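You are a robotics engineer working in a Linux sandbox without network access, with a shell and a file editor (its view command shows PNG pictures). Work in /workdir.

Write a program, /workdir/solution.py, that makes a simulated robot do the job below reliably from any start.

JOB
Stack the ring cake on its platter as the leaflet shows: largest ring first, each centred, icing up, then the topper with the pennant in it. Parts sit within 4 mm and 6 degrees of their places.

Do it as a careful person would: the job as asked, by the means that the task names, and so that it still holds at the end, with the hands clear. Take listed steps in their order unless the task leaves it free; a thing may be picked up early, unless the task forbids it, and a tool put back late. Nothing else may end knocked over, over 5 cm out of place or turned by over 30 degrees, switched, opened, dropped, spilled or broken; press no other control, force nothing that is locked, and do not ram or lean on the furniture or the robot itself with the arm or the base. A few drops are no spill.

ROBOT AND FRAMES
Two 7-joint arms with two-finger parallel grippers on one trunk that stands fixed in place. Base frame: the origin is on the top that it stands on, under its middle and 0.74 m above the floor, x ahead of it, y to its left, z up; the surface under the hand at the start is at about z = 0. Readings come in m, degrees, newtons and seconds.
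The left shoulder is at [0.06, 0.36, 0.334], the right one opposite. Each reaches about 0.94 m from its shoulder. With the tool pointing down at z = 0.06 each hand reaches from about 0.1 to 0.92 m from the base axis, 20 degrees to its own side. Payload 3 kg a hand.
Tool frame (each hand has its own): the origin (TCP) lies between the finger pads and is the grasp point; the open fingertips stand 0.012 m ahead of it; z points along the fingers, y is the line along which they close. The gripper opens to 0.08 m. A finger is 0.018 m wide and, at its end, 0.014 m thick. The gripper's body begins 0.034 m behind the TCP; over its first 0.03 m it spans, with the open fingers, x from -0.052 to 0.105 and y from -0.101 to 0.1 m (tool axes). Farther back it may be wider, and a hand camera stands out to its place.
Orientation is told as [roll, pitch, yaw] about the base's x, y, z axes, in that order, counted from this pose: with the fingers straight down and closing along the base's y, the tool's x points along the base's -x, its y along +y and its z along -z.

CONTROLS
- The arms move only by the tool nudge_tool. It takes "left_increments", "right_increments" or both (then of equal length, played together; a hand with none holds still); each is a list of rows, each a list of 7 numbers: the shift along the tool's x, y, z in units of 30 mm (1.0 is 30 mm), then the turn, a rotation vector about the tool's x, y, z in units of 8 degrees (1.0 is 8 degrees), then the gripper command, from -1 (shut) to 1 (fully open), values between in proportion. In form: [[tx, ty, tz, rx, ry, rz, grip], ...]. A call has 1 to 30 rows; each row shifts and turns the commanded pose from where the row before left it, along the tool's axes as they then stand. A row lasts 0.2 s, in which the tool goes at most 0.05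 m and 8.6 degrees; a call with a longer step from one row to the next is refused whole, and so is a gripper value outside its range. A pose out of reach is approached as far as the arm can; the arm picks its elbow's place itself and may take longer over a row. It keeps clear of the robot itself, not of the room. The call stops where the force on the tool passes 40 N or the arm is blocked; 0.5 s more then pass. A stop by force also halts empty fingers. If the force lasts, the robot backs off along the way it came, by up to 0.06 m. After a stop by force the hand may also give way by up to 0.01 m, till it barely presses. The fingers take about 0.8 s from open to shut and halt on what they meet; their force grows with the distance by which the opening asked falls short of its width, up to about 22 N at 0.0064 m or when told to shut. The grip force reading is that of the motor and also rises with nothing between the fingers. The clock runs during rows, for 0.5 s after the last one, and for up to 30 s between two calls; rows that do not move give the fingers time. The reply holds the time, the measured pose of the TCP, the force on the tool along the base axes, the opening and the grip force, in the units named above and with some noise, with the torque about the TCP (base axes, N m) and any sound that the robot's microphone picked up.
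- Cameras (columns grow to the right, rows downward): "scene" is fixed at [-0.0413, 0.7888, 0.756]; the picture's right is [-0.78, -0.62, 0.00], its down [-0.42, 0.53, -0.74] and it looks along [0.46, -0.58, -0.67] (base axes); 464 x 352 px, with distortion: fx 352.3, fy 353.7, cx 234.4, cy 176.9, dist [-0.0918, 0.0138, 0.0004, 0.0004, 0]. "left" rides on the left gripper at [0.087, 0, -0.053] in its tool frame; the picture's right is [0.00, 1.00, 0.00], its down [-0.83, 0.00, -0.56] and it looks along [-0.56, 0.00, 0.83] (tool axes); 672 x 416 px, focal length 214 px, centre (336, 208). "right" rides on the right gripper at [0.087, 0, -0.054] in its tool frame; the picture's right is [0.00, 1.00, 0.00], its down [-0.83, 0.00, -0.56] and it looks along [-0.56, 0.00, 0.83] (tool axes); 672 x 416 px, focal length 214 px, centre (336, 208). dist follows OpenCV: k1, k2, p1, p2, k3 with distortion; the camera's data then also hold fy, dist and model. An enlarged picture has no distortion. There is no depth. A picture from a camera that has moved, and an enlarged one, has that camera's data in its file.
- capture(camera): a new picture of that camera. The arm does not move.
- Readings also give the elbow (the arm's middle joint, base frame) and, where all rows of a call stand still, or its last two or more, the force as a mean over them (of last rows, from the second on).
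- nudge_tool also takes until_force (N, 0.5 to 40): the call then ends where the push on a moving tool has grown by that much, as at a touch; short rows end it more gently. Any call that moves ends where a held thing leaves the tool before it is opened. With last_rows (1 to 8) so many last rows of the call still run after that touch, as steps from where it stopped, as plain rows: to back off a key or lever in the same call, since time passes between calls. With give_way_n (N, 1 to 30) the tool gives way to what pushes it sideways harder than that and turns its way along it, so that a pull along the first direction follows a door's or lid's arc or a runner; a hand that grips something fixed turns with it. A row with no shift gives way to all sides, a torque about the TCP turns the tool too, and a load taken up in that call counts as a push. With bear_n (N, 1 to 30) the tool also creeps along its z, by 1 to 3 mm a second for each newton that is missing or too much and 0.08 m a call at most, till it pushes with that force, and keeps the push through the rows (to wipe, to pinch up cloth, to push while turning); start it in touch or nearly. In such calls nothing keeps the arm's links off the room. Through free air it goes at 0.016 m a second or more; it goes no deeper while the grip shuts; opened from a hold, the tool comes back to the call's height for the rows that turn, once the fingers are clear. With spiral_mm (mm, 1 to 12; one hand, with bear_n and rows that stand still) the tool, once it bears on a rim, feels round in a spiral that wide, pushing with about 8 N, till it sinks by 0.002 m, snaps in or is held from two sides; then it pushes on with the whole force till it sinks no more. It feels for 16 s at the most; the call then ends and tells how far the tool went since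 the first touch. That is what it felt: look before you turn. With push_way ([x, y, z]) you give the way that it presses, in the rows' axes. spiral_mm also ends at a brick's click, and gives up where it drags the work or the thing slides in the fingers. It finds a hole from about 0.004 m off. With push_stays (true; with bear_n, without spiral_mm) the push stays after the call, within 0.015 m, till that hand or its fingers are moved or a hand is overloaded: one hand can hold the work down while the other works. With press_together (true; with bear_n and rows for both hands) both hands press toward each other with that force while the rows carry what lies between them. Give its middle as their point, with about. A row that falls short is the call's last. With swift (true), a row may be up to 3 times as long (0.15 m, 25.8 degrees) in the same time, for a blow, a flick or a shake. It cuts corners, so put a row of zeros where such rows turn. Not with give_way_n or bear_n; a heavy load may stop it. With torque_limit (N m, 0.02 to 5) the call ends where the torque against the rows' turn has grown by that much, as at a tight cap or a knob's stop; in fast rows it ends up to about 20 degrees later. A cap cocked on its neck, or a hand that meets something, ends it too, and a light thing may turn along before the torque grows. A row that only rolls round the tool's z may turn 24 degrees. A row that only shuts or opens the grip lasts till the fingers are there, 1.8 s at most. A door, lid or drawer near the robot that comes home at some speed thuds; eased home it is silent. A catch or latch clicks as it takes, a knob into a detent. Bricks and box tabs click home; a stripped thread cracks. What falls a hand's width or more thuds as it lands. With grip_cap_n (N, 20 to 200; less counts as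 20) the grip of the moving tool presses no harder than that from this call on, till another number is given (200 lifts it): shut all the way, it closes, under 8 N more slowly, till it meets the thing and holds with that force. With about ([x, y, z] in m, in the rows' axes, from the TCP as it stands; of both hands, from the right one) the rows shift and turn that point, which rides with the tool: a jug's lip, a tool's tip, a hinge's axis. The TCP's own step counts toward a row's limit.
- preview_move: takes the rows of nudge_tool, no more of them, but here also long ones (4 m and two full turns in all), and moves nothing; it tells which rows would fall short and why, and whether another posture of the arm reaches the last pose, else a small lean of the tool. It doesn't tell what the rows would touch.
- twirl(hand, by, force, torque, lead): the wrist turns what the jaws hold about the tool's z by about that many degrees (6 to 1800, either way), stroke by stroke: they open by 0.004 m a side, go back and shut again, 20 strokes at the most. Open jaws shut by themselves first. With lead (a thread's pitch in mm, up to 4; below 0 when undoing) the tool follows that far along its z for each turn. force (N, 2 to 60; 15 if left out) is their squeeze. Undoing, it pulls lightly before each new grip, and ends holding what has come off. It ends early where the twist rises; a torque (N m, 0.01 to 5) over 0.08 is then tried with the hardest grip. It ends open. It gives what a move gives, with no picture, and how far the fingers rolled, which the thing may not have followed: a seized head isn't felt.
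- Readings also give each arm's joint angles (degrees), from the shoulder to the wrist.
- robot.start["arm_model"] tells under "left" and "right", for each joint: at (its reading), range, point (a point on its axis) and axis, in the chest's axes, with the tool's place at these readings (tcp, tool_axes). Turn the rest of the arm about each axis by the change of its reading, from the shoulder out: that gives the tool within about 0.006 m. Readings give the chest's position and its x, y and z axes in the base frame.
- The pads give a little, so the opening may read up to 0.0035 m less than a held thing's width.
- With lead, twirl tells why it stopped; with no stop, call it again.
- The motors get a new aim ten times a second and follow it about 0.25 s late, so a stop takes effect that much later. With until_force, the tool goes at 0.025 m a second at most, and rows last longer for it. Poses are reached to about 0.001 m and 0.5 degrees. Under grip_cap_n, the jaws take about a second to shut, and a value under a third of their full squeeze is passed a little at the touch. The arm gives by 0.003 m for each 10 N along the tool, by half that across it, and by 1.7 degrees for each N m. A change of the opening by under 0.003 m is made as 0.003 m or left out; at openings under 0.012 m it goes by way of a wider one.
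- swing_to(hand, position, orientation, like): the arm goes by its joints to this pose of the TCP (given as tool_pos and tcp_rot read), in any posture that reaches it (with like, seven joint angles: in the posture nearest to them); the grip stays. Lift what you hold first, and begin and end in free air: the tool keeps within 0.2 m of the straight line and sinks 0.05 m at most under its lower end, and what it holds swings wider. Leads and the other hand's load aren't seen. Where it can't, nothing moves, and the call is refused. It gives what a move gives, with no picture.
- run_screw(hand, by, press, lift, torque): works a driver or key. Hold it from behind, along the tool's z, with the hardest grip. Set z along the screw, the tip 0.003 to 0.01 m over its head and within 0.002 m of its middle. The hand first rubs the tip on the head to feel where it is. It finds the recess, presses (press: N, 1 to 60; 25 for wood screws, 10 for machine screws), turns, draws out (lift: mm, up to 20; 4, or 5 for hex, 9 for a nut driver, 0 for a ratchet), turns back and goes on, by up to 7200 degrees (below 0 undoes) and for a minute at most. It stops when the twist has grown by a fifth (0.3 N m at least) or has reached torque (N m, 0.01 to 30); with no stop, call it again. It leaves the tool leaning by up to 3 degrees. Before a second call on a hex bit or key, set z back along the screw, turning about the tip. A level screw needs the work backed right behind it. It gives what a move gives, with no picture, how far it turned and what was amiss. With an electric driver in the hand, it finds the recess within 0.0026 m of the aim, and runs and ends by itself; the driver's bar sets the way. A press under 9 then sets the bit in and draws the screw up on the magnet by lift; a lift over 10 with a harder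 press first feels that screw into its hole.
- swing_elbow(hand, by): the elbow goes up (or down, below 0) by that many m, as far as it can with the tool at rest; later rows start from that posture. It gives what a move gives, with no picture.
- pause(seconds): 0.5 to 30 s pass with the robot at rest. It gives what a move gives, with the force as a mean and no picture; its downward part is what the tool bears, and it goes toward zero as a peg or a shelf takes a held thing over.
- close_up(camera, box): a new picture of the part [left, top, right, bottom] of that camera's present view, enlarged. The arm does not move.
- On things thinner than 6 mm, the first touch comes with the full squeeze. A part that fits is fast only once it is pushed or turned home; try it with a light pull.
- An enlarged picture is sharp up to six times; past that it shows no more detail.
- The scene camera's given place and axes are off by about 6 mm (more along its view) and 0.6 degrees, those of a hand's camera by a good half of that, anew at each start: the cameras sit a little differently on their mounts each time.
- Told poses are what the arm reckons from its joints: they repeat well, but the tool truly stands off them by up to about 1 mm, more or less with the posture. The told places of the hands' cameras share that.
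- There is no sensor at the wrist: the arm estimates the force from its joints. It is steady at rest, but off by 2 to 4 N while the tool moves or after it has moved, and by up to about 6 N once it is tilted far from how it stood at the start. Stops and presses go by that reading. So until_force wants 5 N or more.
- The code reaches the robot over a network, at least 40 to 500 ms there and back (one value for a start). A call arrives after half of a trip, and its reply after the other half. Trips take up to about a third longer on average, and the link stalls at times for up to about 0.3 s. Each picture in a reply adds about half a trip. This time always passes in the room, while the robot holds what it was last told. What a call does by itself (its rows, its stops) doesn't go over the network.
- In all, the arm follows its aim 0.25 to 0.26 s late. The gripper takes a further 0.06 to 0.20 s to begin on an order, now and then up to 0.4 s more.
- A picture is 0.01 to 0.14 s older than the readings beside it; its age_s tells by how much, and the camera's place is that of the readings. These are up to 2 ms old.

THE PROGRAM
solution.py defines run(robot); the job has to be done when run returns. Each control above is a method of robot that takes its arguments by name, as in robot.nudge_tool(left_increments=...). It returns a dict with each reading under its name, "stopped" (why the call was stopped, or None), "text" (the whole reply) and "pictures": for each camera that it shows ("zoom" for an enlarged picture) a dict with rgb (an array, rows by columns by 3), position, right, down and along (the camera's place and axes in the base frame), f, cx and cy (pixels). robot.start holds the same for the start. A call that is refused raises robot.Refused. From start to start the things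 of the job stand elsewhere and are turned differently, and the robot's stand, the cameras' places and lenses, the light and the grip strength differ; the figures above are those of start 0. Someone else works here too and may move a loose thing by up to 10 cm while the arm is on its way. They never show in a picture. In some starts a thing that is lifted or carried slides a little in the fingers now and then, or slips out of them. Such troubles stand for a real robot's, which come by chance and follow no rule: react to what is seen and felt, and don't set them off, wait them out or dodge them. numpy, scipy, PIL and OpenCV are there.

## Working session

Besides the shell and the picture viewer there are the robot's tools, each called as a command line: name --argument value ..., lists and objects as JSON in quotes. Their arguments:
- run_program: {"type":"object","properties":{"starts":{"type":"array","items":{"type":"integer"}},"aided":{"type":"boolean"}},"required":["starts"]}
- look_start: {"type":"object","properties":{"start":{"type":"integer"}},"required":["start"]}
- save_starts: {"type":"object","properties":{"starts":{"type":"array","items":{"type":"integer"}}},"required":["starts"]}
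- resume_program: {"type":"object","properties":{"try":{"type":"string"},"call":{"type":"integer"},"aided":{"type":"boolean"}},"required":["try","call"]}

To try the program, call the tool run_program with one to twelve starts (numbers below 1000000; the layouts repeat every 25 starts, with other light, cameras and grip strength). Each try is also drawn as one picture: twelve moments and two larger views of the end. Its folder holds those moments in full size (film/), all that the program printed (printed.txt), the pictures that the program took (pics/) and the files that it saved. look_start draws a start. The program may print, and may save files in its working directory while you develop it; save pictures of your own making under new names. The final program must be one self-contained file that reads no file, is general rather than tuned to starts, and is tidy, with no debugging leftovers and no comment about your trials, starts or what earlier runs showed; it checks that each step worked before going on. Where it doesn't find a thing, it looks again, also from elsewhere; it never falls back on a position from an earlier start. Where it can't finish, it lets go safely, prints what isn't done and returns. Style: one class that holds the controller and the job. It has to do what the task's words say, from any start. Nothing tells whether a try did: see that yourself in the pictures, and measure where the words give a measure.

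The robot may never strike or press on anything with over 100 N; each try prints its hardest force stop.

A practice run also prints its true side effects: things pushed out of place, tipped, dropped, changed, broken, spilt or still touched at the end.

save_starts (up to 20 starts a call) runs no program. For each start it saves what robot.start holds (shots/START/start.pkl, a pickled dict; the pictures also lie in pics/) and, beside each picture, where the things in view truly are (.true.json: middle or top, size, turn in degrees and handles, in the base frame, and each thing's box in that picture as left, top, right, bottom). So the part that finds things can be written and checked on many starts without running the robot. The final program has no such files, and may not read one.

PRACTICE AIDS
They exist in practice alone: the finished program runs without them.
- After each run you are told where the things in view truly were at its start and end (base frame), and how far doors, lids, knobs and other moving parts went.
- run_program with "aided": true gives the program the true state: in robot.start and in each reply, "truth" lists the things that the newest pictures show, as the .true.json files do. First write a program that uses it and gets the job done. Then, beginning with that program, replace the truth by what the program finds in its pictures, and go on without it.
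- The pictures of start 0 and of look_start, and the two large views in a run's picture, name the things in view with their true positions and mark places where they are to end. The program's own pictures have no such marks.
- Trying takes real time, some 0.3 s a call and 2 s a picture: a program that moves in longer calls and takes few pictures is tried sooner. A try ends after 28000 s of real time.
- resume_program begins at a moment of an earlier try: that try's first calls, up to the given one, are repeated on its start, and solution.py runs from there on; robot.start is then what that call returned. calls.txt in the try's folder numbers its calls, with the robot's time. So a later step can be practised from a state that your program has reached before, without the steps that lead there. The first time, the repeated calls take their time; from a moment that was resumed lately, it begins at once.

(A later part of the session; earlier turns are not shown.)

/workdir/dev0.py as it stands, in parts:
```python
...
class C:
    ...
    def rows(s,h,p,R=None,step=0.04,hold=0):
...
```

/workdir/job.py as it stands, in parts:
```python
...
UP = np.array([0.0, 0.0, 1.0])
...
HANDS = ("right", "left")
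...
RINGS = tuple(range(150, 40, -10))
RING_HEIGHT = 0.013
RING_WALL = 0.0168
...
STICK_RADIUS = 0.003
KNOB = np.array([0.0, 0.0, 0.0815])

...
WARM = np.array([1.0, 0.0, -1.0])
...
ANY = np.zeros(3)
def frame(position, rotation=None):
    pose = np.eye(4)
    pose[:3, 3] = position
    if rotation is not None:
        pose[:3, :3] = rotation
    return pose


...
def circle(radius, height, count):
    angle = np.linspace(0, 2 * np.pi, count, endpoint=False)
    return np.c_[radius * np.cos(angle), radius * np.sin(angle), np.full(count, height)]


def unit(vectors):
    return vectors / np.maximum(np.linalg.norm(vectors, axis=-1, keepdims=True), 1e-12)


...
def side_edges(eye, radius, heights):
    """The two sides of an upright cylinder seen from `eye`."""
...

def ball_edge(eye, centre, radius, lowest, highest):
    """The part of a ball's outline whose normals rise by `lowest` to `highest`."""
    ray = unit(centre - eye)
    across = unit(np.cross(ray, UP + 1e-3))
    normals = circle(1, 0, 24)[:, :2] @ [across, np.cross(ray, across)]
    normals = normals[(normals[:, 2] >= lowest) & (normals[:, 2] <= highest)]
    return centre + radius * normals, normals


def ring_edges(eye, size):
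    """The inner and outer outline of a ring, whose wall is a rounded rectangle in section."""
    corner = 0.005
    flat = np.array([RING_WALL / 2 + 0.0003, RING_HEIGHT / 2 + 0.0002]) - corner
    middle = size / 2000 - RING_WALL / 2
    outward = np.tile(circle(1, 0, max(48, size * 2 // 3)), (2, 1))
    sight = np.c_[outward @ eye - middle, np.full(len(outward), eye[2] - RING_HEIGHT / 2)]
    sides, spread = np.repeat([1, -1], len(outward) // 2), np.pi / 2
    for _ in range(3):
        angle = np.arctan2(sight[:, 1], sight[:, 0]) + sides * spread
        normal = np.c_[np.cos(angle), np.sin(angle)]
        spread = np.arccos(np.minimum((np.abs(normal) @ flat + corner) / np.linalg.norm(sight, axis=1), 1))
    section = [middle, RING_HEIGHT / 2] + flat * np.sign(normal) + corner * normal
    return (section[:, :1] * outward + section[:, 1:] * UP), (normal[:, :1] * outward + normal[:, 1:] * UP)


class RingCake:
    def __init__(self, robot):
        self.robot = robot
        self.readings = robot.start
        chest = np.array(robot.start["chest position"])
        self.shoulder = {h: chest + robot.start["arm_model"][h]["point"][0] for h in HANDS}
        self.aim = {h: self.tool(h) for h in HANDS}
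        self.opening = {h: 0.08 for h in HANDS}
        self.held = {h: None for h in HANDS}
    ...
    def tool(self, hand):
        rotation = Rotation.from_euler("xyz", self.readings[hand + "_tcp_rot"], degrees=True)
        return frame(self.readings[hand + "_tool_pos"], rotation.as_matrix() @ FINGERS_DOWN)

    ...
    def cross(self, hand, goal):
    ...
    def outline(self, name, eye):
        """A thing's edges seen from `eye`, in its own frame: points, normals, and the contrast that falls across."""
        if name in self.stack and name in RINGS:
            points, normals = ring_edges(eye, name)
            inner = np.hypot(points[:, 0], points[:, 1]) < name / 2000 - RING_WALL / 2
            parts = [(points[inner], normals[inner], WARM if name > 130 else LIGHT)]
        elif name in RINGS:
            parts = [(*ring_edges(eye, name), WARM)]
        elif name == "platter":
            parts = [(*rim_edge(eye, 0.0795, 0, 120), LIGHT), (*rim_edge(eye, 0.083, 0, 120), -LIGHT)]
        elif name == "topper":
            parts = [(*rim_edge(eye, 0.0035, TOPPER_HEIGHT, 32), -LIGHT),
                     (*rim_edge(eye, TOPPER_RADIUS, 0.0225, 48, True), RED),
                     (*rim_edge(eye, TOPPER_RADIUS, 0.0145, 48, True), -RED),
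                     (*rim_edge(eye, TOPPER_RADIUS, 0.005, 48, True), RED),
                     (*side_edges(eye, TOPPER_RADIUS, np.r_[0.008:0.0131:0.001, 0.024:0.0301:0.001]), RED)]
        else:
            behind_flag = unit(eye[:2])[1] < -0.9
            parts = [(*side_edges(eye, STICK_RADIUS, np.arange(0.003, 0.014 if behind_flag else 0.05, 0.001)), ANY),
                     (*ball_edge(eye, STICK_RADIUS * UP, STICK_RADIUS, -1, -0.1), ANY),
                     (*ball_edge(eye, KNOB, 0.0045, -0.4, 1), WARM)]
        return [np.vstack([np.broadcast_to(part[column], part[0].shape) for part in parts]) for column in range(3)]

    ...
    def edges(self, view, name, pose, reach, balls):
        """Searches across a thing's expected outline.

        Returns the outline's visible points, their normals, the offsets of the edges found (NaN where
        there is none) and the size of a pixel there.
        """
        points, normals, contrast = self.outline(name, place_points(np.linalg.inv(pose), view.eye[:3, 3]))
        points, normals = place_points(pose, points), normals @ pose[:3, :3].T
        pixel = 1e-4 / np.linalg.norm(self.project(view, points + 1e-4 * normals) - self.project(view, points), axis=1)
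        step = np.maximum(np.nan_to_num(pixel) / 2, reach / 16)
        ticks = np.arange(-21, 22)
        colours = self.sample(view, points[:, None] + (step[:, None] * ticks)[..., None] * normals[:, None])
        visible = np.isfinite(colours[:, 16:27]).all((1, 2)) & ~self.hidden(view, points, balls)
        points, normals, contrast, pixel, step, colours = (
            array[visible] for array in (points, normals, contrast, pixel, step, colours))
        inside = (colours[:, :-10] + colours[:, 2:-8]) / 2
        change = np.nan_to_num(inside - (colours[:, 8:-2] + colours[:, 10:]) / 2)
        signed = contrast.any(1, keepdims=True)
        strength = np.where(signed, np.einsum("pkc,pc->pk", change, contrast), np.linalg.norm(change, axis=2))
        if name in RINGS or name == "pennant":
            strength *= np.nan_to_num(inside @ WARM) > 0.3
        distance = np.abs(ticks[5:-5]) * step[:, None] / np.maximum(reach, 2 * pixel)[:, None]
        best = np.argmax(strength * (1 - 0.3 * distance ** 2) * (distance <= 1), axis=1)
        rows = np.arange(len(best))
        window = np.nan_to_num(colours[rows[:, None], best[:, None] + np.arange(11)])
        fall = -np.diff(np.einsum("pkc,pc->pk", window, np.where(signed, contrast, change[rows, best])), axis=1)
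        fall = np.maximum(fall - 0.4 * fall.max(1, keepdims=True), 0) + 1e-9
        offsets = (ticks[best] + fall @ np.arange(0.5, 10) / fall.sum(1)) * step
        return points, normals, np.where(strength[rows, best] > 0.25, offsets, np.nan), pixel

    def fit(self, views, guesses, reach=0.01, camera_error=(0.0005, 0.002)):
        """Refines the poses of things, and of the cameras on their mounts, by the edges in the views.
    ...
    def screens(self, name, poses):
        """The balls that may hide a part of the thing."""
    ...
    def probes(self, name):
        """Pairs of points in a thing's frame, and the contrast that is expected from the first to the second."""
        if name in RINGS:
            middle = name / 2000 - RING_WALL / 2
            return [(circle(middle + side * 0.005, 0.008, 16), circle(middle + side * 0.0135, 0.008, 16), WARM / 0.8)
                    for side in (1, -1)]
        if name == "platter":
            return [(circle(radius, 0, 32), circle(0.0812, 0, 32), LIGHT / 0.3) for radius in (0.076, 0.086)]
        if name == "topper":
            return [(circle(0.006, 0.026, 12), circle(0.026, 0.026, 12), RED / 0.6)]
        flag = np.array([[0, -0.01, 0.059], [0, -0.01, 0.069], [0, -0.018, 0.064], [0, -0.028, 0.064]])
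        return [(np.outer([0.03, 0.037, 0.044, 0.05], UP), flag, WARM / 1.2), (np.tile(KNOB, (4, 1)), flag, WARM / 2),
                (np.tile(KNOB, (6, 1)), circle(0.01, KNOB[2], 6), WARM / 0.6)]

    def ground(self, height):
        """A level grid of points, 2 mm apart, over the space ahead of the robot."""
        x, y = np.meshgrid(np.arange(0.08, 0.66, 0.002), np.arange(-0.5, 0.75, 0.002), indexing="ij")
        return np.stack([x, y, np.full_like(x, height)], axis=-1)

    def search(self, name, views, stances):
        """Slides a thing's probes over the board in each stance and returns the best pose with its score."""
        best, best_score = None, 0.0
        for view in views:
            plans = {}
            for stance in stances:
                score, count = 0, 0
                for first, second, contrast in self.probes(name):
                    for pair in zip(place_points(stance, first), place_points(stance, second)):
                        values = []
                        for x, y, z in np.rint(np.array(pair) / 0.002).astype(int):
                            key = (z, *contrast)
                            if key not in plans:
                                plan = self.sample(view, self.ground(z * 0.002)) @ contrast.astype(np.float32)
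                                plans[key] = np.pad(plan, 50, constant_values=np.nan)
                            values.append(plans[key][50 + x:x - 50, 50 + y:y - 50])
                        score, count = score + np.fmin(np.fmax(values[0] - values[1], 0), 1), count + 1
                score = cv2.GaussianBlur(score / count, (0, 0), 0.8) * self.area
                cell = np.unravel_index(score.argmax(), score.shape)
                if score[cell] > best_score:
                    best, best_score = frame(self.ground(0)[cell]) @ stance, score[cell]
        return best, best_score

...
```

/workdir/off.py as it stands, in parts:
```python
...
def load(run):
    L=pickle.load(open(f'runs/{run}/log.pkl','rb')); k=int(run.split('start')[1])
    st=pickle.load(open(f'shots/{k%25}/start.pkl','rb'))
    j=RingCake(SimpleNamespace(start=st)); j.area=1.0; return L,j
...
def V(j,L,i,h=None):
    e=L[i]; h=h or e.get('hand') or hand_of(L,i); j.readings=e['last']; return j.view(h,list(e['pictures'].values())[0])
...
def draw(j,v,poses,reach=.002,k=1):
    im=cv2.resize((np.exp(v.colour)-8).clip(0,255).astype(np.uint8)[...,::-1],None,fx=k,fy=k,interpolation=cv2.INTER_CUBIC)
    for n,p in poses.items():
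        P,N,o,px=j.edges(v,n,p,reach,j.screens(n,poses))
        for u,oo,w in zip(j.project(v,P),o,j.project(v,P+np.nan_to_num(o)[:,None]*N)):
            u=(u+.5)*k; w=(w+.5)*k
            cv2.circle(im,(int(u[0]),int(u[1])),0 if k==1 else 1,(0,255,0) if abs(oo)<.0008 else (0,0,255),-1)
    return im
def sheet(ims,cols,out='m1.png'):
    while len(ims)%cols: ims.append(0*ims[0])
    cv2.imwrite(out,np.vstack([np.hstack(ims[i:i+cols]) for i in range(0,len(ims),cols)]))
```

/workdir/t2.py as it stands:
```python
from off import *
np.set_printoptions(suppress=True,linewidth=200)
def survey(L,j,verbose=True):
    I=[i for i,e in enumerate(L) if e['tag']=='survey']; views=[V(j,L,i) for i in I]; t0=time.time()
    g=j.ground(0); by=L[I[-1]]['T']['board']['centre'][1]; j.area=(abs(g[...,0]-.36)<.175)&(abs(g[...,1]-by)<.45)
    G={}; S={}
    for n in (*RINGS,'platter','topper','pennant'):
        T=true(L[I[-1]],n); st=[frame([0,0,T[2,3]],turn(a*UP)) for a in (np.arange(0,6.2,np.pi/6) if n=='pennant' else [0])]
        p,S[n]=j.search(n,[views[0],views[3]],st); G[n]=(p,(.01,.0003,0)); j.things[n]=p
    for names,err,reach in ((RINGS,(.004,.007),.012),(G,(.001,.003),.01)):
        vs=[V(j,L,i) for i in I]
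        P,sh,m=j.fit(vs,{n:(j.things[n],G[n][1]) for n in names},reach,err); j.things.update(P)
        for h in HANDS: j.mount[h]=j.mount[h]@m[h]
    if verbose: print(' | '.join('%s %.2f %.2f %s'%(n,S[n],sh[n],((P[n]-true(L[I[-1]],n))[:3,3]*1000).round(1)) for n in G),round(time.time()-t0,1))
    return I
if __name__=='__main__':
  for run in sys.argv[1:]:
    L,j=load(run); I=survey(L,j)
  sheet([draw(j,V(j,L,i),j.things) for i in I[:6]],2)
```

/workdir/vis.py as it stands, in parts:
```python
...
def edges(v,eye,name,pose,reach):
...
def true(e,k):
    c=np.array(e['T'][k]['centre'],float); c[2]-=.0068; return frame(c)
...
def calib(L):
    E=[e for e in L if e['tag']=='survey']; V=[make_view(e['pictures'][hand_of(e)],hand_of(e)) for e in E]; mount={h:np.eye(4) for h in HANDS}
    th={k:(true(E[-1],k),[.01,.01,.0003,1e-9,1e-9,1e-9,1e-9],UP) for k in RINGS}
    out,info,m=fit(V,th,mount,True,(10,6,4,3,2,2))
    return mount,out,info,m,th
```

View /workdir/m1.png

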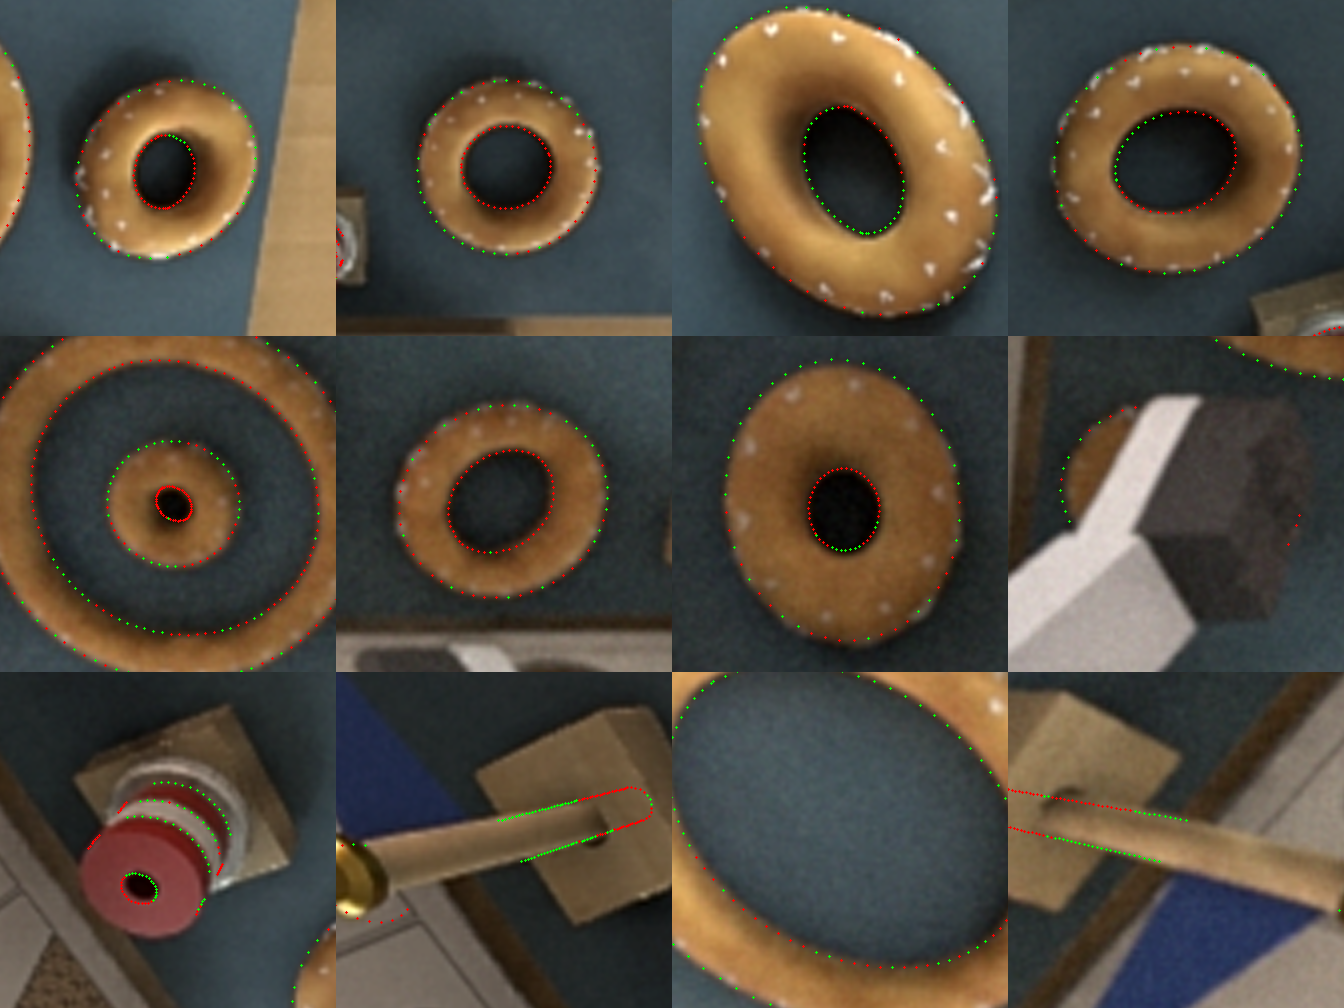

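```bash
cd /workdir && python3 - <<'E'
s=open('job.py').read()
s=s.replace('''        window = np.nan_to_num(colours[rows[:, None], best[:, None] + np.arange(11)])
''','''        window = np.exp(np.nan_to_num(colours[rows[:, None], best[:, None] + np.arange(11)]))
''')
s=s.replace('''            behind_flag = unit(eye[:2])[1] < -0.9
            parts = [(*side_edges(eye, STICK_RADIUS, np.arange(0.003, 0.014 if behind_flag else 0.05, 0.001)), ANY),
                     (*ball_edge(eye, STICK_RADIUS * UP, STICK_RADIUS, -1, -0.1), ANY),
                     (*ball_edge(eye, KNOB, 0.0045, -0.4, 1), WARM)]
''','''            carried = any(load and load[0] == name for load in self.held.values())
            heights = np.arange(0.003 if carried else 0.029, 0.016 if unit(eye[:2])[1] < -0.9 else 0.052, 0.001)
            parts = [(*side_edges(eye, STICK_RADIUS, heights), ANY),
                     (*side_edges(eye, 0.0045, KNOB[2] + np.linspace(-0.001, 0.001, 5)), WARM)]
            if carried:
                parts.append((*foot_edge(eye, STICK_RADIUS), ANY))
''')
a=s.index('def ball_edge'); b=s.index('def ring_edges')
s=s[:a]+'''def foot_edge(eye, radius):
    """The rounded lower end of an upright stick seen from `eye`."""
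    ray = unit(radius * UP - eye)
    across = unit(np.cross(ray, UP))
    normals = circle(1, 0, 32)[:, :2] @ [across, np.cross(ray, across)]
    normals = normals[normals[:, 2] < -0.05]
    return radius * (UP + normals), normals


'''+s[b:]
s=s.replace("KNOB = np.array([0.0, 0.0, 0.0815])","KNOB = np.array([0.0, 0.0, 0.082])")
s=s.replace("circle(middle + side * 0.005, 0.008, 16), circle(middle + side * 0.0135, 0.008, 16)","circle(middle + side * 0.006, 0.008, 16), circle(middle + side * 0.0145, 0.008, 16)")
s=s.replace('''        best, best_score = None, 0.0
        for view in views:
            plans''','''        best, best_score, ground, area = None, 0.0, self.ground(0), self.area
        for other in set(RINGS) & set(self.things) - {name}:
            if name in RINGS and abs(other - name) < 35:
                area = area & (np.linalg.norm(ground[..., :2] - self.things[other][:2, 3], axis=2) > 0.015)
        for view in views:
            plans''').replace("(0, 0), 0.8) * self.area","(0, 0), 0.8) * area").replace("frame(self.ground(0)[cell])","frame(ground[cell])")
open('job.py','w').write(s)
E
sed -i 's/G\[n\]=(p,(.01,.0003,0))/G[n]=(p,(.01,.0003,.04*(n=="pennant")))/' t2.py; python3 t2.py 015_start0 015_start3 015_start5 015_start8
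```

```text
150 0.88 0.91 [ 0.9  0.6 -0.1] | 140 0.87 0.87 [ 0.3  0.1 -0.7] | 130 0.95 0.92 [-0.6 -0.2 -0.4] | 120 0.92 0.90 [ 0.3 -0.5 -0.8] | 110 0.97 0.90 [-0.3 -0.5 -0.2] | 100 0.93 0.85 [ 0.7 -0.3 -0.4] | 90 0.95 0.97 [ 1.1 -0.1  0.4] | 80 0.92 0.97 [-0.1  0.1 -0.6] | 70 0.96 0.95 [-0.3 -0.1 -0.3] | 60 0.87 0.94 [-0.4 -0.4 -0. ] | 50 0.76 0.81 [ 1.   0.6 -0.2] | platter 0.76 0.78 [-0.6 -0.2  0.5] | topper 1.00 0.69 [0.1 0.5 0.8] | pennant 0.84 0.31 [-13.2  -0.2   0. ] 2.9
150 0.95 0.87 [ 0.1  0.8 -0.3] | 140 0.96 0.84 [-0.2  0.6 -0.4] | 130 0.89 0.93 [-0.  -0.6 -0.4] | 120 0.97 0.76 [ 0.1  0.2 -0.5] | 110 0.93 0.84 [ 0.2 -0.2 -0.4] | 100 0.96 0.92 [ 0.3  0.5 -0.3] | 90 0.97 0.86 [0.6 0.7 0.2] | 80 0.97 0.96 [-0.2  0.5 -0.2] | 70 0.95 0.93 [-0.1 -0.2 -0.3] | 60 0.87 0.89 [ 0.6 -0.6 -0. ] | 50 0.82 0.76 [ 0.5  0.3 -0.2] | platter 0.75 0.88 [-0.3  0.2  0.5] | topper 1.00 0.74 [0.6 0.5 0.6] | pennant 0.83 0.70 [-0.1  2.4  0. ] 2.8
150 0.92 0.91 [-0.6  1.  -0.2] | 140 0.93 0.96 [-0.8  0.2 -0.5] | 130 0.94 0.96 [ 0.  -1.8 -0.9] | 120 0.96 0.96 [-0.1 -0.3 -0.6] | 110 0.97 0.94 [ 0.5 -1.4 -0.7] | 100 0.96 0.92 [-0.   0.3 -0.4] | 90 0.96 0.95 [0.2 0.9 0.2] | 80 0.93 0.96 [-0.8 -0.4 -0.3] | 70 0.96 0.96 [-0.3 -1.5 -0.5] | 60 0.91 0.88 [ 0.8 -1.8  0.1] | 50 0.76 0.81 [-0.5  1.1 -0.1] | platter 0.79 0.83 [-0.5 -0.5  0.1] | topper 1.00 0.62 [-0.  -0.9  0.7] | pennant 0.84 0.81 [-1.7  0.9  0. ] 2.7
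150 0.94 0.84 [ 1.6  1.1 -0.3] | 140 0.96 0.88 [ 0.8  0.6 -0.3] | 130 0.90 0.90 [-0.6 -1.  -0.7] | 120 0.97 0.91 [ 0.9 -0.6 -0.6] | 110 0.97 0.92 [ 0.  -1.2 -0.6] | 100 0.96 0.87 [ 1.5  0.  -0.3] | 90 0.97 0.81 [ 2.4  0.5 -0. ] | 80 0.95 0.95 [ 0.1  0.1 -0.1] | 70 0.96 0.98 [-0.4 -0.7 -0.4] | 60 0.89 0.92 [-0.2 -1.5 -0. ] | 50 0.90 0.80 [ 1.5  1.1 -0.4] | platter 0.79 0.91 [-0.1 -0.5  0.3] | topper 1.00 0.63 [0.3 0.  0.8] | pennant 0.89 0.82 [-0.   1.8  0. ] 2.7
```

```bash
cd /workdir && cat > t4.py <<'E'
from t2 import *
import vis
for run in ('015_start0','015_start3','015_start5','015_start8'):
    L,j=load(run); I=survey(L,j,False); mount,out,info,m,th=vis.calib(L)
    print(run); print(' old',' '.join(str(((out[k][0]-true(L[I[-1]],k))[:2,3]*1000).round(1)) for k in RINGS)); 
    for h in HANDS: print('  ',h,[(np.r_[M[h][:3,3],Rotation.from_matrix(M[h][:3,:3]).as_rotvec()]*1000).round(1) for M in (mount,j.mount)])
    vs=[V(j,L,i) for i in I]
    for v in vs:
        O=[];Z=[]
        for n in RINGS:
            P,N,o,px=j.edges(v,n,j.things[n],.002,j.screens(n,{})); k=np.isfinite(o); O+=list(o[k]); Z+=list(px[k])
        print('    bias %.2f mm, %.2f px, sd %.2f'%(np.median(O)*1000,np.median(np.array(O)/Z),1480*np.median(abs(O-np.median(O)))),end='')
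    print()
E
python3 t4.py
```

```text
015_start0
 old [0.8 0.1] [0.4 0. ] [-0.3 -0.3] [ 0.3 -0.2] [-0.1 -0.4] [ 0.4 -0.3] [ 0.7 -0.6] [0.1 0.3] [-0.2 -0.1] [-0.2 -0.5] [1.  0.1]
   right [array([-3.2,  0.6, -6.3,  2.7,  4.2,  3.8]), array([-3.6,  0.9, -5.6,  3.6,  5.4,  2.9])]
   left [array([-0.8,  5.7,  2.3, -3.7, -6.3, -6.3]), array([-1.1,  5.9,  2.2, -2.6, -5.6, -6.6])]
    bias -0.34 mm, -0.26 px, sd 0.35    bias -0.42 mm, -0.39 px, sd 0.33    bias -0.27 mm, -0.22 px, sd 0.33    bias -0.03 mm, -0.02 px, sd 0.44    bias -0.11 mm, -0.10 px, sd 0.34    bias -0.33 mm, -0.26 px, sd 0.51
015_start3
 old [-0.   0.5] [-0.1  0.5] [ 0.1 -0.5] [0.1 0.3] [ 0.3 -0.2] [0.1 0.4] [0.2 0.3] [-0.1  0.4] [-0.  -0.2] [ 0.4 -0.4] [ 0.3 -0.1]
   right [array([ 2.9,  2.1,  3. ,  0.1,  0.1, -1.7]), array([ 2.7,  2.4,  3.4,  0.6,  0.8, -2.2])]
   left [array([ 2.3,  1.1, -7.1,  2.6,  5.5,  0.5]), array([ 2.5,  1.4, -6.9,  3.8,  5.2,  0.8])]
    bias -0.40 mm, -0.29 px, sd 0.41    bias -0.50 mm, -0.42 px, sd 0.36    bias -0.35 mm, -0.31 px, sd 0.29    bias -0.36 mm, -0.27 px, sd 0.41    bias -0.37 mm, -0.36 px, sd 0.33    bias -0.46 mm, -0.36 px, sd 0.44
015_start5
 old [-0.6  0.5] [-0.7  0.1] [ 0.  -1.8] [-0.2 -0.1] [ 0.5 -1.4] [-0.3  0.1] [-0.2  0.5] [-0.6 -0.1] [-0.3 -1.5] [ 0.7 -1.8] [-0.6  0.5]
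   right [array([-0.5, -3.3,  0.7,  6.3,  2.4,  2.4]), array([-0.9, -2.8,  1.5,  7.7,  3.7,  2. ])]
   left [array([-0.9, -1.2,  1.9,  0.2,  2. , -1.1]), array([-1. , -0.7,  1.9,  1.4,  2.4, -0.7])]
    bias -0.30 mm, -0.24 px, sd 0.43    bias -0.35 mm, -0.33 px, sd 0.38    bias -0.29 mm, -0.25 px, sd 0.47    bias -0.09 mm, -0.07 px, sd 0.40    bias -0.19 mm, -0.19 px, sd 0.33    bias -0.29 mm, -0.24 px, sd 0.43
015_start8
 old [1.5 0.8] [0.8 0.5] [-0.4 -1.1] [ 0.9 -0.3] [ 0.1 -1.2] [1.4 0. ] [1.9 0.2] [0.3 0.3] [-0.3 -0.7] [-0.1 -1.5] [1.4 0.7]
   right [array([ 2. , -1.3,  3.2, -3.5,  1. , -6.8]), array([ 1.6, -1.1,  3.7, -3.6,  1.9, -7.6])]
   left [array([0.1, 3. , 1.5, 4.9, 2.1, 0.4]), array([0.1, 3.2, 1.4, 5.7, 2.5, 0.5])]
    bias -0.38 mm, -0.30 px, sd 0.43    bias -0.41 mm, -0.37 px, sd 0.38    bias -0.32 mm, -0.28 px, sd 0.34    bias -0.51 mm, -0.36 px, sd 0.50    bias -0.47 mm, -0.42 px, sd 0.38    bias -0.47 mm, -0.36 px, sd 0.38
```

```bash
cd /workdir && sed -i 's|flat = np.array(\[RING_WALL / 2 + 0.0003, RING_HEIGHT / 2 + 0.0002\]) - corner|flat = np.array([RING_WALL, RING_HEIGHT]) / 2 - corner|' job.py && cat > t5.py <<'E'
from t2 import *
rng=np.random.default_rng(0)
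def tl(p): return np.degrees(np.arccos(min(1,p[2,2])))
for run in sys.argv[1:]:
    L,j=load(run); I=survey(L,j,False); rows={}
    for i,e in enumerate(L):
        w=e['tag'].split()
        if not e['pictures'] or len(w)!=2 or not w[1].isdigit() or w[0]=='lost': continue
        n=int(w[1]); v=V(j,L,i); 
        for k in j.things: j.things[k]=true(e,k)
        j.stack=[k for k in RINGS if k>n or (k==n and w[0]=='check')]
        T=j.things[n]; pert=lambda s:frame(rng.normal(size=3)*s)
        if w[0].startswith('look'): G={n:(pert([.003,.003,0])@T,(.01,.0005,.0))}
        elif w[0]=='check': G={n:(pert([.002,.002,0])@T,(.01,.0005,.0))}
        else: G={n:(frame([0,0,rng.choice([0,.008]) if n<80 else 0])@pert([.0015,.0015,0])@T,(.003,.005,.05))}
        if w[0] in('over','check'): G['platter']=(pert([.002,.002,0])@j.things['platter'],(.01,.0003,0))
        P,sh,m=j.fit([v],G,.01)
        rows.setdefault(n,[]).append('%s %.2f %s%s'%(w[0][:4],sh[n],','.join('%.1f'%x for x in (P[n]-T)[:3 if w[0] in('lift','over') else 2,3]*1000),' t%.0f'%tl(P[n]) if w[0] in('lift','over') else '')+(' P %.2f %s'%(sh['platter'],','.join('%.1f'%x for x in (P['platter']-j.things['platter'])[:2,3]*1000)) if 'platter' in G else ''))
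    print(run)
    for n,r in rows.items(): print(n,v.hand[0],' | '.join(r[-5:]))
E
python3 t5.py 015_start3 015_start5
```

```text
015_start3
150 r look 0.97 -0.0,0.3 | look 0.96 -0.0,0.5 | lift 0.87 -0.3,0.0,-0.1 t0 | over 0.87 0.3,0.4,-0.7 t0 P 0.60 0.4,0.9 | chec 1.00 -0.5,1.2 P 1.00 -0.1,0.7
140 r look 0.97 -0.0,0.6 | look 0.98 -0.1,0.6 | lift 0.86 -0.2,0.3,0.2 t1 | over 0.68 0.0,0.9,-1.1 t0 P 1.00 0.1,0.9 | chec 1.00 -0.6,0.2 P 1.00 -0.1,0.6
130 r look 1.00 0.6,-0.2 | look 0.96 0.2,-0.1 | lift 0.82 0.5,-0.1,-1.5 t1 | over 0.58 -0.5,-0.7,-0.8 t1 P 0.98 0.1,-1.2 | chec 1.00 0.9,-0.9 P 1.00 0.5,-0.6
120 r look 1.00 -0.4,0.7 | look 0.96 -0.3,0.5 | lift 0.89 -0.9,0.7,-0.8 t0 | over 0.61 -0.7,1.6,-0.8 t1 P 1.00 -0.6,1.4 | chec 1.00 -0.7,0.9 P 0.94 -0.4,0.6
110 r look 1.00 0.2,-0.2 | look 0.98 0.4,-0.2 | lift 0.97 -0.2,-0.3,-1.1 t1 | over 0.67 0.1,-0.3,-0.7 t1 P 0.99 0.9,-0.5 | chec 1.00 0.4,-1.0 P 1.00 0.6,-0.5
100 r look 0.98 -0.3,0.4 | look 0.95 -0.3,0.5 | lift 0.93 -0.5,0.4,0.1 t0 | over 0.60 -0.4,1.5,-0.8 t1 P 1.00 -0.5,1.2 | chec 1.00 -0.7,0.8 P 0.97 -0.6,0.8
90 r look 1.00 -0.2,0.3 | look 1.00 -0.5,0.5 | lift 1.00 0.5,0.6,-1.0 t1 | over 0.69 0.2,1.0,-0.7 t1 P 0.99 -0.3,1.0 | chec 1.00 -0.9,1.0 P 0.94 -0.5,0.6
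80 r look 0.99 -0.5,0.5 | look 0.95 -0.8,0.5 | lift 0.85 -0.7,0.2,0.3 t0 | over 0.45 -0.1,-3.0,4.3 t5 P 0.98 0.2,1.2 | chec 1.00 0.3,0.9 P 1.00 0.0,0.8
70 r look 0.99 0.3,-0.2 | look 0.98 0.1,-0.3 | lift 0.84 2.6,-2.3,-4.5 t4 | over 0.54 1.8,-3.7,-4.8 t3 P 0.98 0.4,-0.5 | chec 1.00 0.7,0.0 P 1.00 0.5,-0.2
60 r look 1.00 0.1,0.0 | look 1.00 0.1,-0.3 | lift 0.91 2.1,-0.5,-3.3 t2 | over 0.50 1.0,-1.2,-1.5 t0 P 0.98 0.6,-0.9 | chec 1.00 0.8,-0.2 P 0.99 0.6,-0.6
50 r look 1.00 -0.2,0.5 | look 0.97 -0.2,0.2 | lift 0.98 1.1,1.9,-2.3 t2 | over 0.48 -0.4,3.8,-3.3 t1 P 0.99 -0.4,0.9 | chec 1.00 -0.9,0.5 P 0.93 -0.3,0.6
015_start5
150 r look 0.96 0.3,0.3 | look 0.97 0.5,-0.1 | lift 0.78 1.3,0.3,-0.7 t0 | over 0.83 0.0,0.8,-0.2 t0 P 0.58 0.9,1.5 | chec 1.00 -0.4,0.5 P 0.99 -0.4,0.6
140 r look 0.98 0.3,0.8 | look 0.97 0.3,0.6 | lift 0.80 0.8,0.7,-0.8 t0 | over 0.66 0.4,0.9,-0.6 t0 P 1.00 0.5,1.5 | chec 1.00 -0.1,0.3 P 1.00 -0.3,0.7
130 r look 0.97 0.2,-1.6 | look 0.98 0.4,-1.5 | lift 0.81 1.0,-1.0,-1.3 t0 | over 0.76 0.2,-1.1,-0.6 t0 P 0.99 0.4,-1.2 | chec 1.00 0.6,-1.3 P 1.00 0.2,-1.2
120 r look 0.98 -0.6,1.4 | look 0.94 -0.6,1.4 | lift 0.89 -0.6,1.4,-0.4 t0 | over 0.51 -0.6,2.0,-0.1 t1 P 1.00 -1.2,2.0 | chec 1.00 -1.4,0.5 P 0.88 -1.2,0.7
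110 r look 1.00 0.5,-0.6 | look 0.98 0.4,-1.3 | lift 0.99 0.1,-0.6,-1.2 t1 | over 0.77 0.1,-0.9,-0.7 t1 P 0.99 0.4,-1.6 | chec 1.00 0.5,-1.1 P 1.00 0.1,-1.1
100 r look 0.98 -0.4,1.2 | look 0.95 -0.4,1.3 | lift 0.97 -0.4,1.0,-0.4 t0 | over 0.41 -1.2,2.7,0.3 t1 P 0.98 -0.9,2.0 | chec 1.00 -1.2,0.3 P 0.86 -1.2,0.8
90 r look 0.97 -0.0,1.0 | lift 0.99 0.6,1.4,-1.4 t1 | over 0.52 -1.2,1.9,-0.2 t2 P 0.99 -0.9,1.7 | over 0.74 -0.9,1.9,-0.9 t0 P 0.99 -0.6,1.5 | chec 1.00 -1.0,0.2 P 0.80 -0.9,0.3
80 r look 0.99 -0.3,0.7 | look 0.95 -0.3,0.7 | lift 0.83 -0.5,1.5,0.2 t0 | over 0.57 0.4,2.4,-0.1 t2 P 0.98 0.1,1.5 | chec 1.00 -0.8,1.1 P 0.82 -0.5,1.4
70 r look 1.00 -0.0,-1.2 | look 0.98 -0.1,-1.3 | lift 0.84 2.8,-2.8,-5.0 t4 | over 0.58 2.2,-4.0,-5.5 t4 P 0.98 0.3,-1.2 | chec 1.00 0.3,-0.9 P 1.00 0.2,-1.1
60 r look 1.00 0.7,-0.9 | look 0.95 0.1,-0.9 | lift 0.87 2.9,0.7,-4.1 t2 | over 0.43 1.5,-2.0,-2.1 t1 P 0.98 0.5,-1.0 | chec 1.00 -0.0,-1.3 P 0.99 0.0,-0.8
50 r look 0.98 -0.1,0.7 | lift 0.94 1.3,2.0,-2.8 t2 | over 0.95 1.2,2.0,-2.3 t1 P 0.00 -1.7,-0.4 | over 0.57 -0.4,3.1,-0.6 t2 P 0.94 -0.9,1.5 | chec 1.00 -0.6,0.9 P 0.84 -0.8,0.5
```

```bash
cd /workdir && cat > t6.py <<'E'
from t2 import *
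ims=[]
for run in sys.argv[1:]:
    L,j=load(run); I=survey(L,j,False); rows={}
    for i,e in enumerate(L):
        w=e['tag'].split()
        if not e['pictures'] or len(w)!=2 or w[0]!='lift' or w[1] not in('150','120','90','70','60','50'): continue
        n=int(w[1]); v=V(j,L,i); 
        for k in j.things: j.things[k]=true(e,k)
        T=j.things[n]; y=v.tool[:3,1]; x=np.cross(y,UP); res=[]
        for sy in np.arange(-6,4.1,1):
          for sx in (-2,-1,0,1,2,3):
            G=frame(T[:3,3],np.eye(3)+sy/n*np.outer(y,y)+sx/n*np.outer(x,x))
            if abs(sy)>2 and n>70: continue
            P,sh,m=j.fit([v],{n:(G,(.003,.0002,.02))},.003,(1e-6,1e-6))
            o=j.edges(v,n,P[n],.003,j.screens(n,{}))[2]; res.append((np.nanmean(np.minimum(o**2,1e-6))**.5*1000,sy,sx,P[n]))
        r=min(res,key=lambda r:r[0]); print(run,n,'open %.1f'%(v.opening*1000),'rms %.2f sy %d sx %d'%r[:3],((r[3]-T)[:3,3]*1000).round(1))
        if n<80: ims.append(draw(j,v,{n:r[3]},k=2)[380:720,448:896])
sheet(ims,3)
E
python3 t6.py 015_start3 015_start5
```

```text
015_start3 150 open 78.9 rms 0.35 sy 1 sx -1 [-0.5  0.2 -0.1]
015_start3 120 open 58.9 rms 0.33 sy -1 sx -2 [-0.7 -0.5 -0.1]
015_start3 90 open 27.0 rms 0.20 sy -1 sx -2 [-0.  -0.   0.1]
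015_start3 70 open 65.3 rms 0.38 sy -5 sx -1 [ 0.  -0.7  0.1]
015_start3 60 open 55.4 rms 0.32 sy -4 sx -1 [-0.1 -0.4  0. ]
015_start3 50 open 45.5 rms 0.28 sy -4 sx 0 [-0.2  0.8  0.1]
015_start5 150 open 79.0 rms 0.46 sy -1 sx 1 [ 1.   0.4 -0.1]
015_start5 120 open 58.9 rms 0.37 sy -1 sx -2 [-0.5  0.5  0. ]
015_start5 90 open 27.0 rms 0.26 sy -1 sx -2 [ 0.   0.7 -0. ]
015_start5 70 open 64.2 rms 0.39 sy -6 sx -1 [-0.3 -1.3  0. ]
015_start5 60 open 54.0 rms 0.32 sy -5 sx -1 [ 0.3 -0.9  0. ]
015_start5 50 open 45.2 rms 0.36 sy -4 sx -1 [-0.1  0.5  0. ]
```

View /workdir/m1.png

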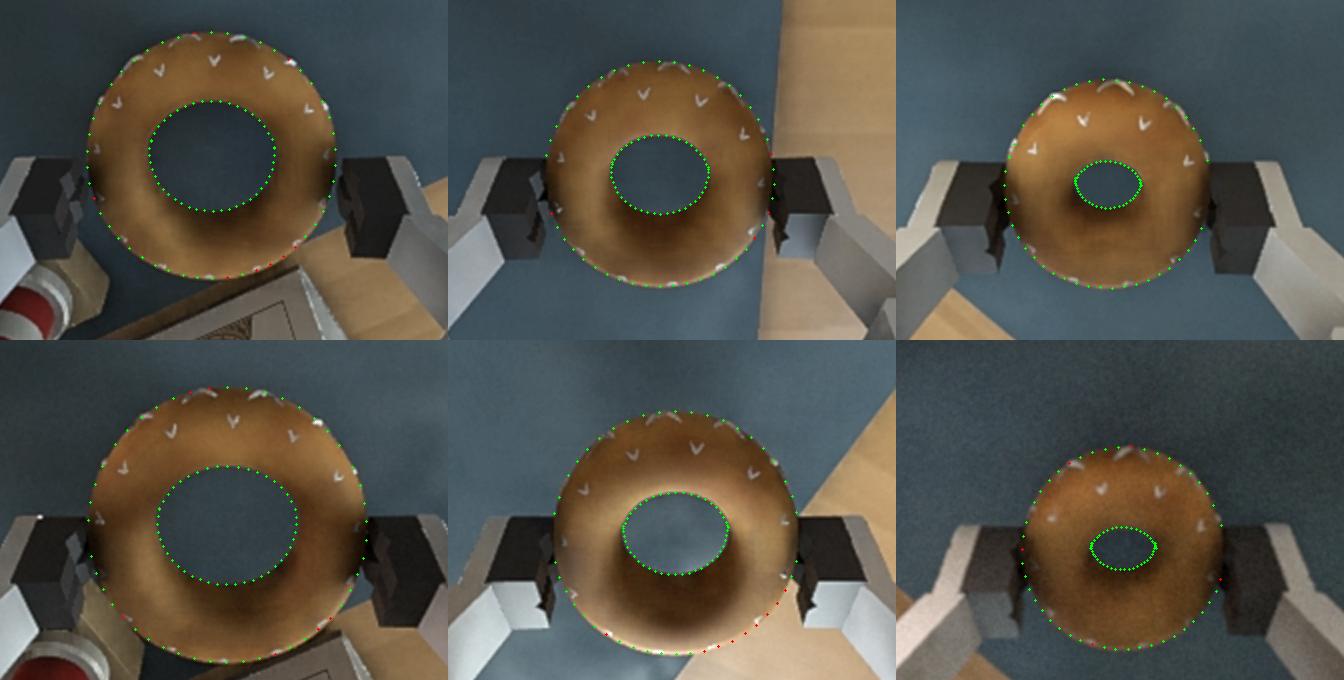

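```bash
cd /workdir && cat > t7.py <<'E'
from t2 import *
A=[];b=[]
for run in sys.argv[1:]:
    L,j=load(run); I=survey(L,j,False)
    for i,e in enumerate(L):
        w=e['tag'].split()
        if not e['pictures'] or len(w)!=2 or w[0] not in('look75','look24') or not w[1].isdigit(): continue
        n=int(w[1]); v=V(j,L,i)
        for k in j.things: j.things[k]=true(e,k)
        T=j.things[n]; T[2,3]=.005
        P,sh,m=j.fit([v],{n:(T,(.003,1e-6,0))},.003,(1e-6,1e-6))
        p,N,o,px=j.edges(v,n,P[n],.002,j.screens(n,{})); k=abs(o)<.0012; er=unit((p-P[n][:3,3])*[1,1,0]); nr=(N*er).sum(1); nz=N[:,2]
        F=np.c_[nr*n/100,nr,abs(nr),abs(nz),nz,1+0*nr][k]; X=N[k,:2]; Q=np.eye(len(X))-X@np.linalg.pinv(X); A.append(Q@F); b.append(Q@o[k]*1000)
A=np.vstack(A); b=np.concatenate(b)
for cols in ([0,1,2,3,4,5],[0,5],[1,5],[0,2,3,5]):
    x=np.linalg.lstsq(A[:,cols],b,rcond=None)[0]; print(cols,x.round(2),b.std(),(b-A[:,cols]@x).std())
E
python3 t7.py 015_start3 015_start5 015_start8
```

```text
[0, 1, 2, 3, 4, 5] [ 0.02  0.07 -0.08  0.55 -0.6  -0.19] 0.29166801318083363 0.21682829654786592
[0, 5] [-0.13 -0.09] 0.29166801318083363 0.2674795255410683
[1, 5] [-0.12 -0.09] 0.29166801318083363 0.27363305948426586
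[0, 2, 3, 5] [-0.13 -0.03  0.57 -0.28] 0.29166801318083363 0.22524439194281068
```

```bash
cd /workdir && python3 - <<'E'
s=open('job.py').read()
a=s.index('def ring_edges'); b=s.index('class RingCake')
s=s[:a]+'''def ring_edges(eye, size):
    """The inner and outer outline of a ring, whose wall is a rectangle with rounded corners in section."""
    middle = size / 2000 - RING_WALL / 2
    outward = np.tile(circle(1, 0, max(48, size * 2 // 3)), (2, 1))
    sight = np.c_[outward @ eye - middle, np.full(len(outward), eye[2] - RING_HEIGHT / 2)]
    sides, spread = np.repeat([1, -1], len(outward) // 2), np.pi / 2
    for _ in range(3):
        angle = np.arctan2(sight[:, 1], sight[:, 0]) + sides * spread
        normal = np.c_[np.cos(angle), np.sin(angle)]
        corner = np.where(normal[:, 1:] > 0, 0.0053, 0.0034)
        section = np.sign(normal) * ([RING_WALL / 2 - 0.0002, RING_HEIGHT / 2] - corner) + corner * normal
        spread = np.arccos(np.minimum(np.sum(section * normal, axis=1) / np.linalg.norm(sight, axis=1), 1))
    section += [middle, RING_HEIGHT / 2]
    return section[:, :1] * outward + section[:, 1:] * UP, normal[:, :1] * outward + normal[:, 1:] * UP


'''+s[b:]
open('job.py','w').write(s)
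s=open('t5.py').read()
s=s.replace("        if w[0] in('over','check'): G","        if w[0] in('over','lift') and n<80: y=v.tool[:3,1]; G[n]=(G[n][0]@frame([0,0,0],np.eye(3)+(v.opening*1000/n-1)*np.outer(y,y)),G[n][1])\n        if w[0] in('over','check'): G")
open('t5.py','w').write(s)
E
python3 t7.py 015_start3 015_start5 015_start8; python3 t5.py 015_start8 015_start0
```

```text
[0, 1, 2, 3, 4, 5] [ 0.15  0.08 -0.34 -0.02 -0.89  0.3 ] 0.2511127647637667 0.21536316465209582
[0, 5] [-0.09 -0.07] 0.2511127647637667 0.2358814203076348
[1, 5] [-0.08 -0.07] 0.2511127647637667 0.24127348258862022
[0, 2, 3, 5] [-0.1  -0.26  0.01  0.16] 0.2511127647637667 0.23265970246280318
015_start8
150 r look 0.98 1.7,0.4 | look 0.97 1.7,0.4 | lift 0.82 2.2,0.6,-1.3 t0 | over 0.86 1.3,0.9,-0.7 t0 P 0.56 1.8,1.0 | chec 1.00 1.3,0.6 P 0.98 1.2,0.3
140 r look 0.96 1.6,0.6 | look 0.94 1.8,0.7 | lift 0.92 1.0,-0.2,-0.3 t0 | over 0.68 1.6,0.8,-0.5 t0 P 0.99 1.8,1.0 | chec 1.00 0.6,0.1 P 1.00 1.0,0.1
130 r look 0.92 0.1,-0.6 | look 0.89 0.1,-0.7 | lift 0.81 0.1,-0.5,-0.7 t0 | over 0.75 0.2,-0.6,-0.9 t0 P 1.00 0.5,-0.7 | chec 1.00 0.1,-0.7 P 1.00 -0.1,-0.3
120 r look 0.99 0.7,1.0 | look 0.96 0.8,1.0 | lift 0.89 0.9,1.0,-0.7 t0 | over 0.65 0.9,1.0,-0.8 t0 P 1.00 0.4,1.8 | chec 1.00 0.9,0.8 P 0.97 0.5,0.6
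110 r look 1.00 -0.1,-0.6 | look 1.00 -0.2,-0.6 | lift 0.99 0.1,-0.6,-0.5 t1 | over 0.79 -0.5,-0.1,-0.7 t0 P 0.99 0.1,-0.7 | chec 1.00 0.3,-0.6 P 1.00 -0.1,-0.4
100 r look 0.98 1.4,0.8 | look 0.97 1.1,0.8 | lift 0.96 1.3,0.9,-0.7 t0 | over 0.58 0.2,1.5,0.1 t1 P 0.99 0.4,1.7 | chec 1.00 0.5,0.9 P 0.98 0.5,1.0
90 r look 1.00 1.2,0.3 | look 1.00 1.4,0.2 | lift 1.00 0.8,0.4,-0.7 t1 | over 0.68 0.6,0.7,-0.7 t0 P 1.00 1.1,1.4 | chec 1.00 0.9,-0.1 P 0.97 1.3,0.6
80 r look 0.98 1.0,0.3 | look 0.97 0.9,0.7 | lift 0.92 0.6,1.0,-0.5 t0 | over 0.61 1.2,1.6,0.3 t2 P 1.00 1.8,1.2 | chec 1.00 1.3,0.6 P 0.94 1.4,1.1
70 r look 1.00 -0.4,-0.6 | look 0.99 -0.5,-0.7 | lift 0.93 -0.5,-0.5,0.2 t1 | over 0.67 -0.2,-0.0,-0.2 t1 P 0.99 -0.0,-0.6 | chec 1.00 -0.2,-1.2 P 1.00 -0.3,-0.7
60 r look 1.00 -0.1,-0.6 | look 1.00 0.1,-0.5 | lift 0.89 0.3,-0.7,0.2 t1 | over 0.51 -0.5,-0.5,0.4 t1 P 1.00 0.2,-0.7 | chec 1.00 -0.3,-0.4 P 0.98 -0.2,-0.4
50 r look 1.00 1.1,0.1 | look 1.00 0.9,0.1 | lift 0.99 0.7,-0.2,0.4 t1 | over 0.53 0.4,-1.1,1.7 t1 P 0.97 0.9,1.3 | chec 0.94 0.8,0.7 P 0.95 0.9,0.5
015_start0
150 r look 0.94 -0.5,0.8 | look 0.94 -0.9,0.7 | lift 0.86 -0.8,1.2,-0.4 t0 | over 0.69 0.2,0.2,-0.1 t0 P 0.63 0.9,0.4 | chec 1.00 0.5,0.2 P 0.97 0.9,0.1
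140 r look 0.96 -0.4,0.3 | look 0.95 -0.5,0.1 | lift 0.79 -0.5,0.3,-1.1 t0 | over 0.63 0.4,0.1,-0.7 t0 P 0.99 0.9,0.3 | chec 1.00 0.8,-0.2 P 0.95 0.8,0.3
130 r look 1.00 -0.5,-0.1 | look 0.92 -0.6,0.0 | lift 0.79 -0.4,-0.1,-0.7 t1 | over 0.79 0.0,-0.3,-0.7 t0 P 1.00 0.1,-0.2 | chec 1.00 0.2,-0.1 P 1.00 -0.2,-0.3
120 r look 0.98 0.3,0.5 | look 0.93 0.6,0.5 | lift 0.87 0.9,0.5,-0.1 t0 | over 0.52 1.1,0.6,-0.6 t0 P 0.99 0.8,1.3 | chec 1.00 0.9,0.7 P 0.83 0.7,0.4
110 r look 1.00 -0.3,0.2 | look 0.97 -0.5,0.3 | lift 1.00 -0.9,-0.3,0.2 t1 | over 0.78 -0.3,-0.2,0.1 t1 P 0.99 -0.2,-0.3 | chec 1.00 -0.1,-0.6 P 0.98 -0.5,-0.3
100 r look 0.98 0.5,0.5 | look 0.91 0.3,0.5 | lift 0.91 1.0,0.1,-0.0 t0 | over 0.47 0.9,1.9,0.4 t0 P 0.98 0.7,1.1 | chec 1.00 1.2,1.2 P 0.82 0.6,0.7
90 r over 0.46 3.0,0.9,-0.1 t0 P 0.98 2.0,1.4 | over 0.51 3.0,0.7,-0.1 t1 P 0.97 2.0,1.3 | over 0.46 3.1,0.8,-0.1 t1 P 0.98 2.0,1.4 | over 0.47 3.0,0.9,-0.0 t1 P 0.97 2.0,1.4 | chec 0.88 3.0,0.9 P 0.96 2.2,1.3
80 r chec 0.66 0.9,1.0 P 0.72 0.8,0.3 | look 0.14 -0.7,3.5 | look 0.15 -0.6,3.5 | look 0.14 -1.9,-16.0 | look 0.14 -0.6,3.5
```

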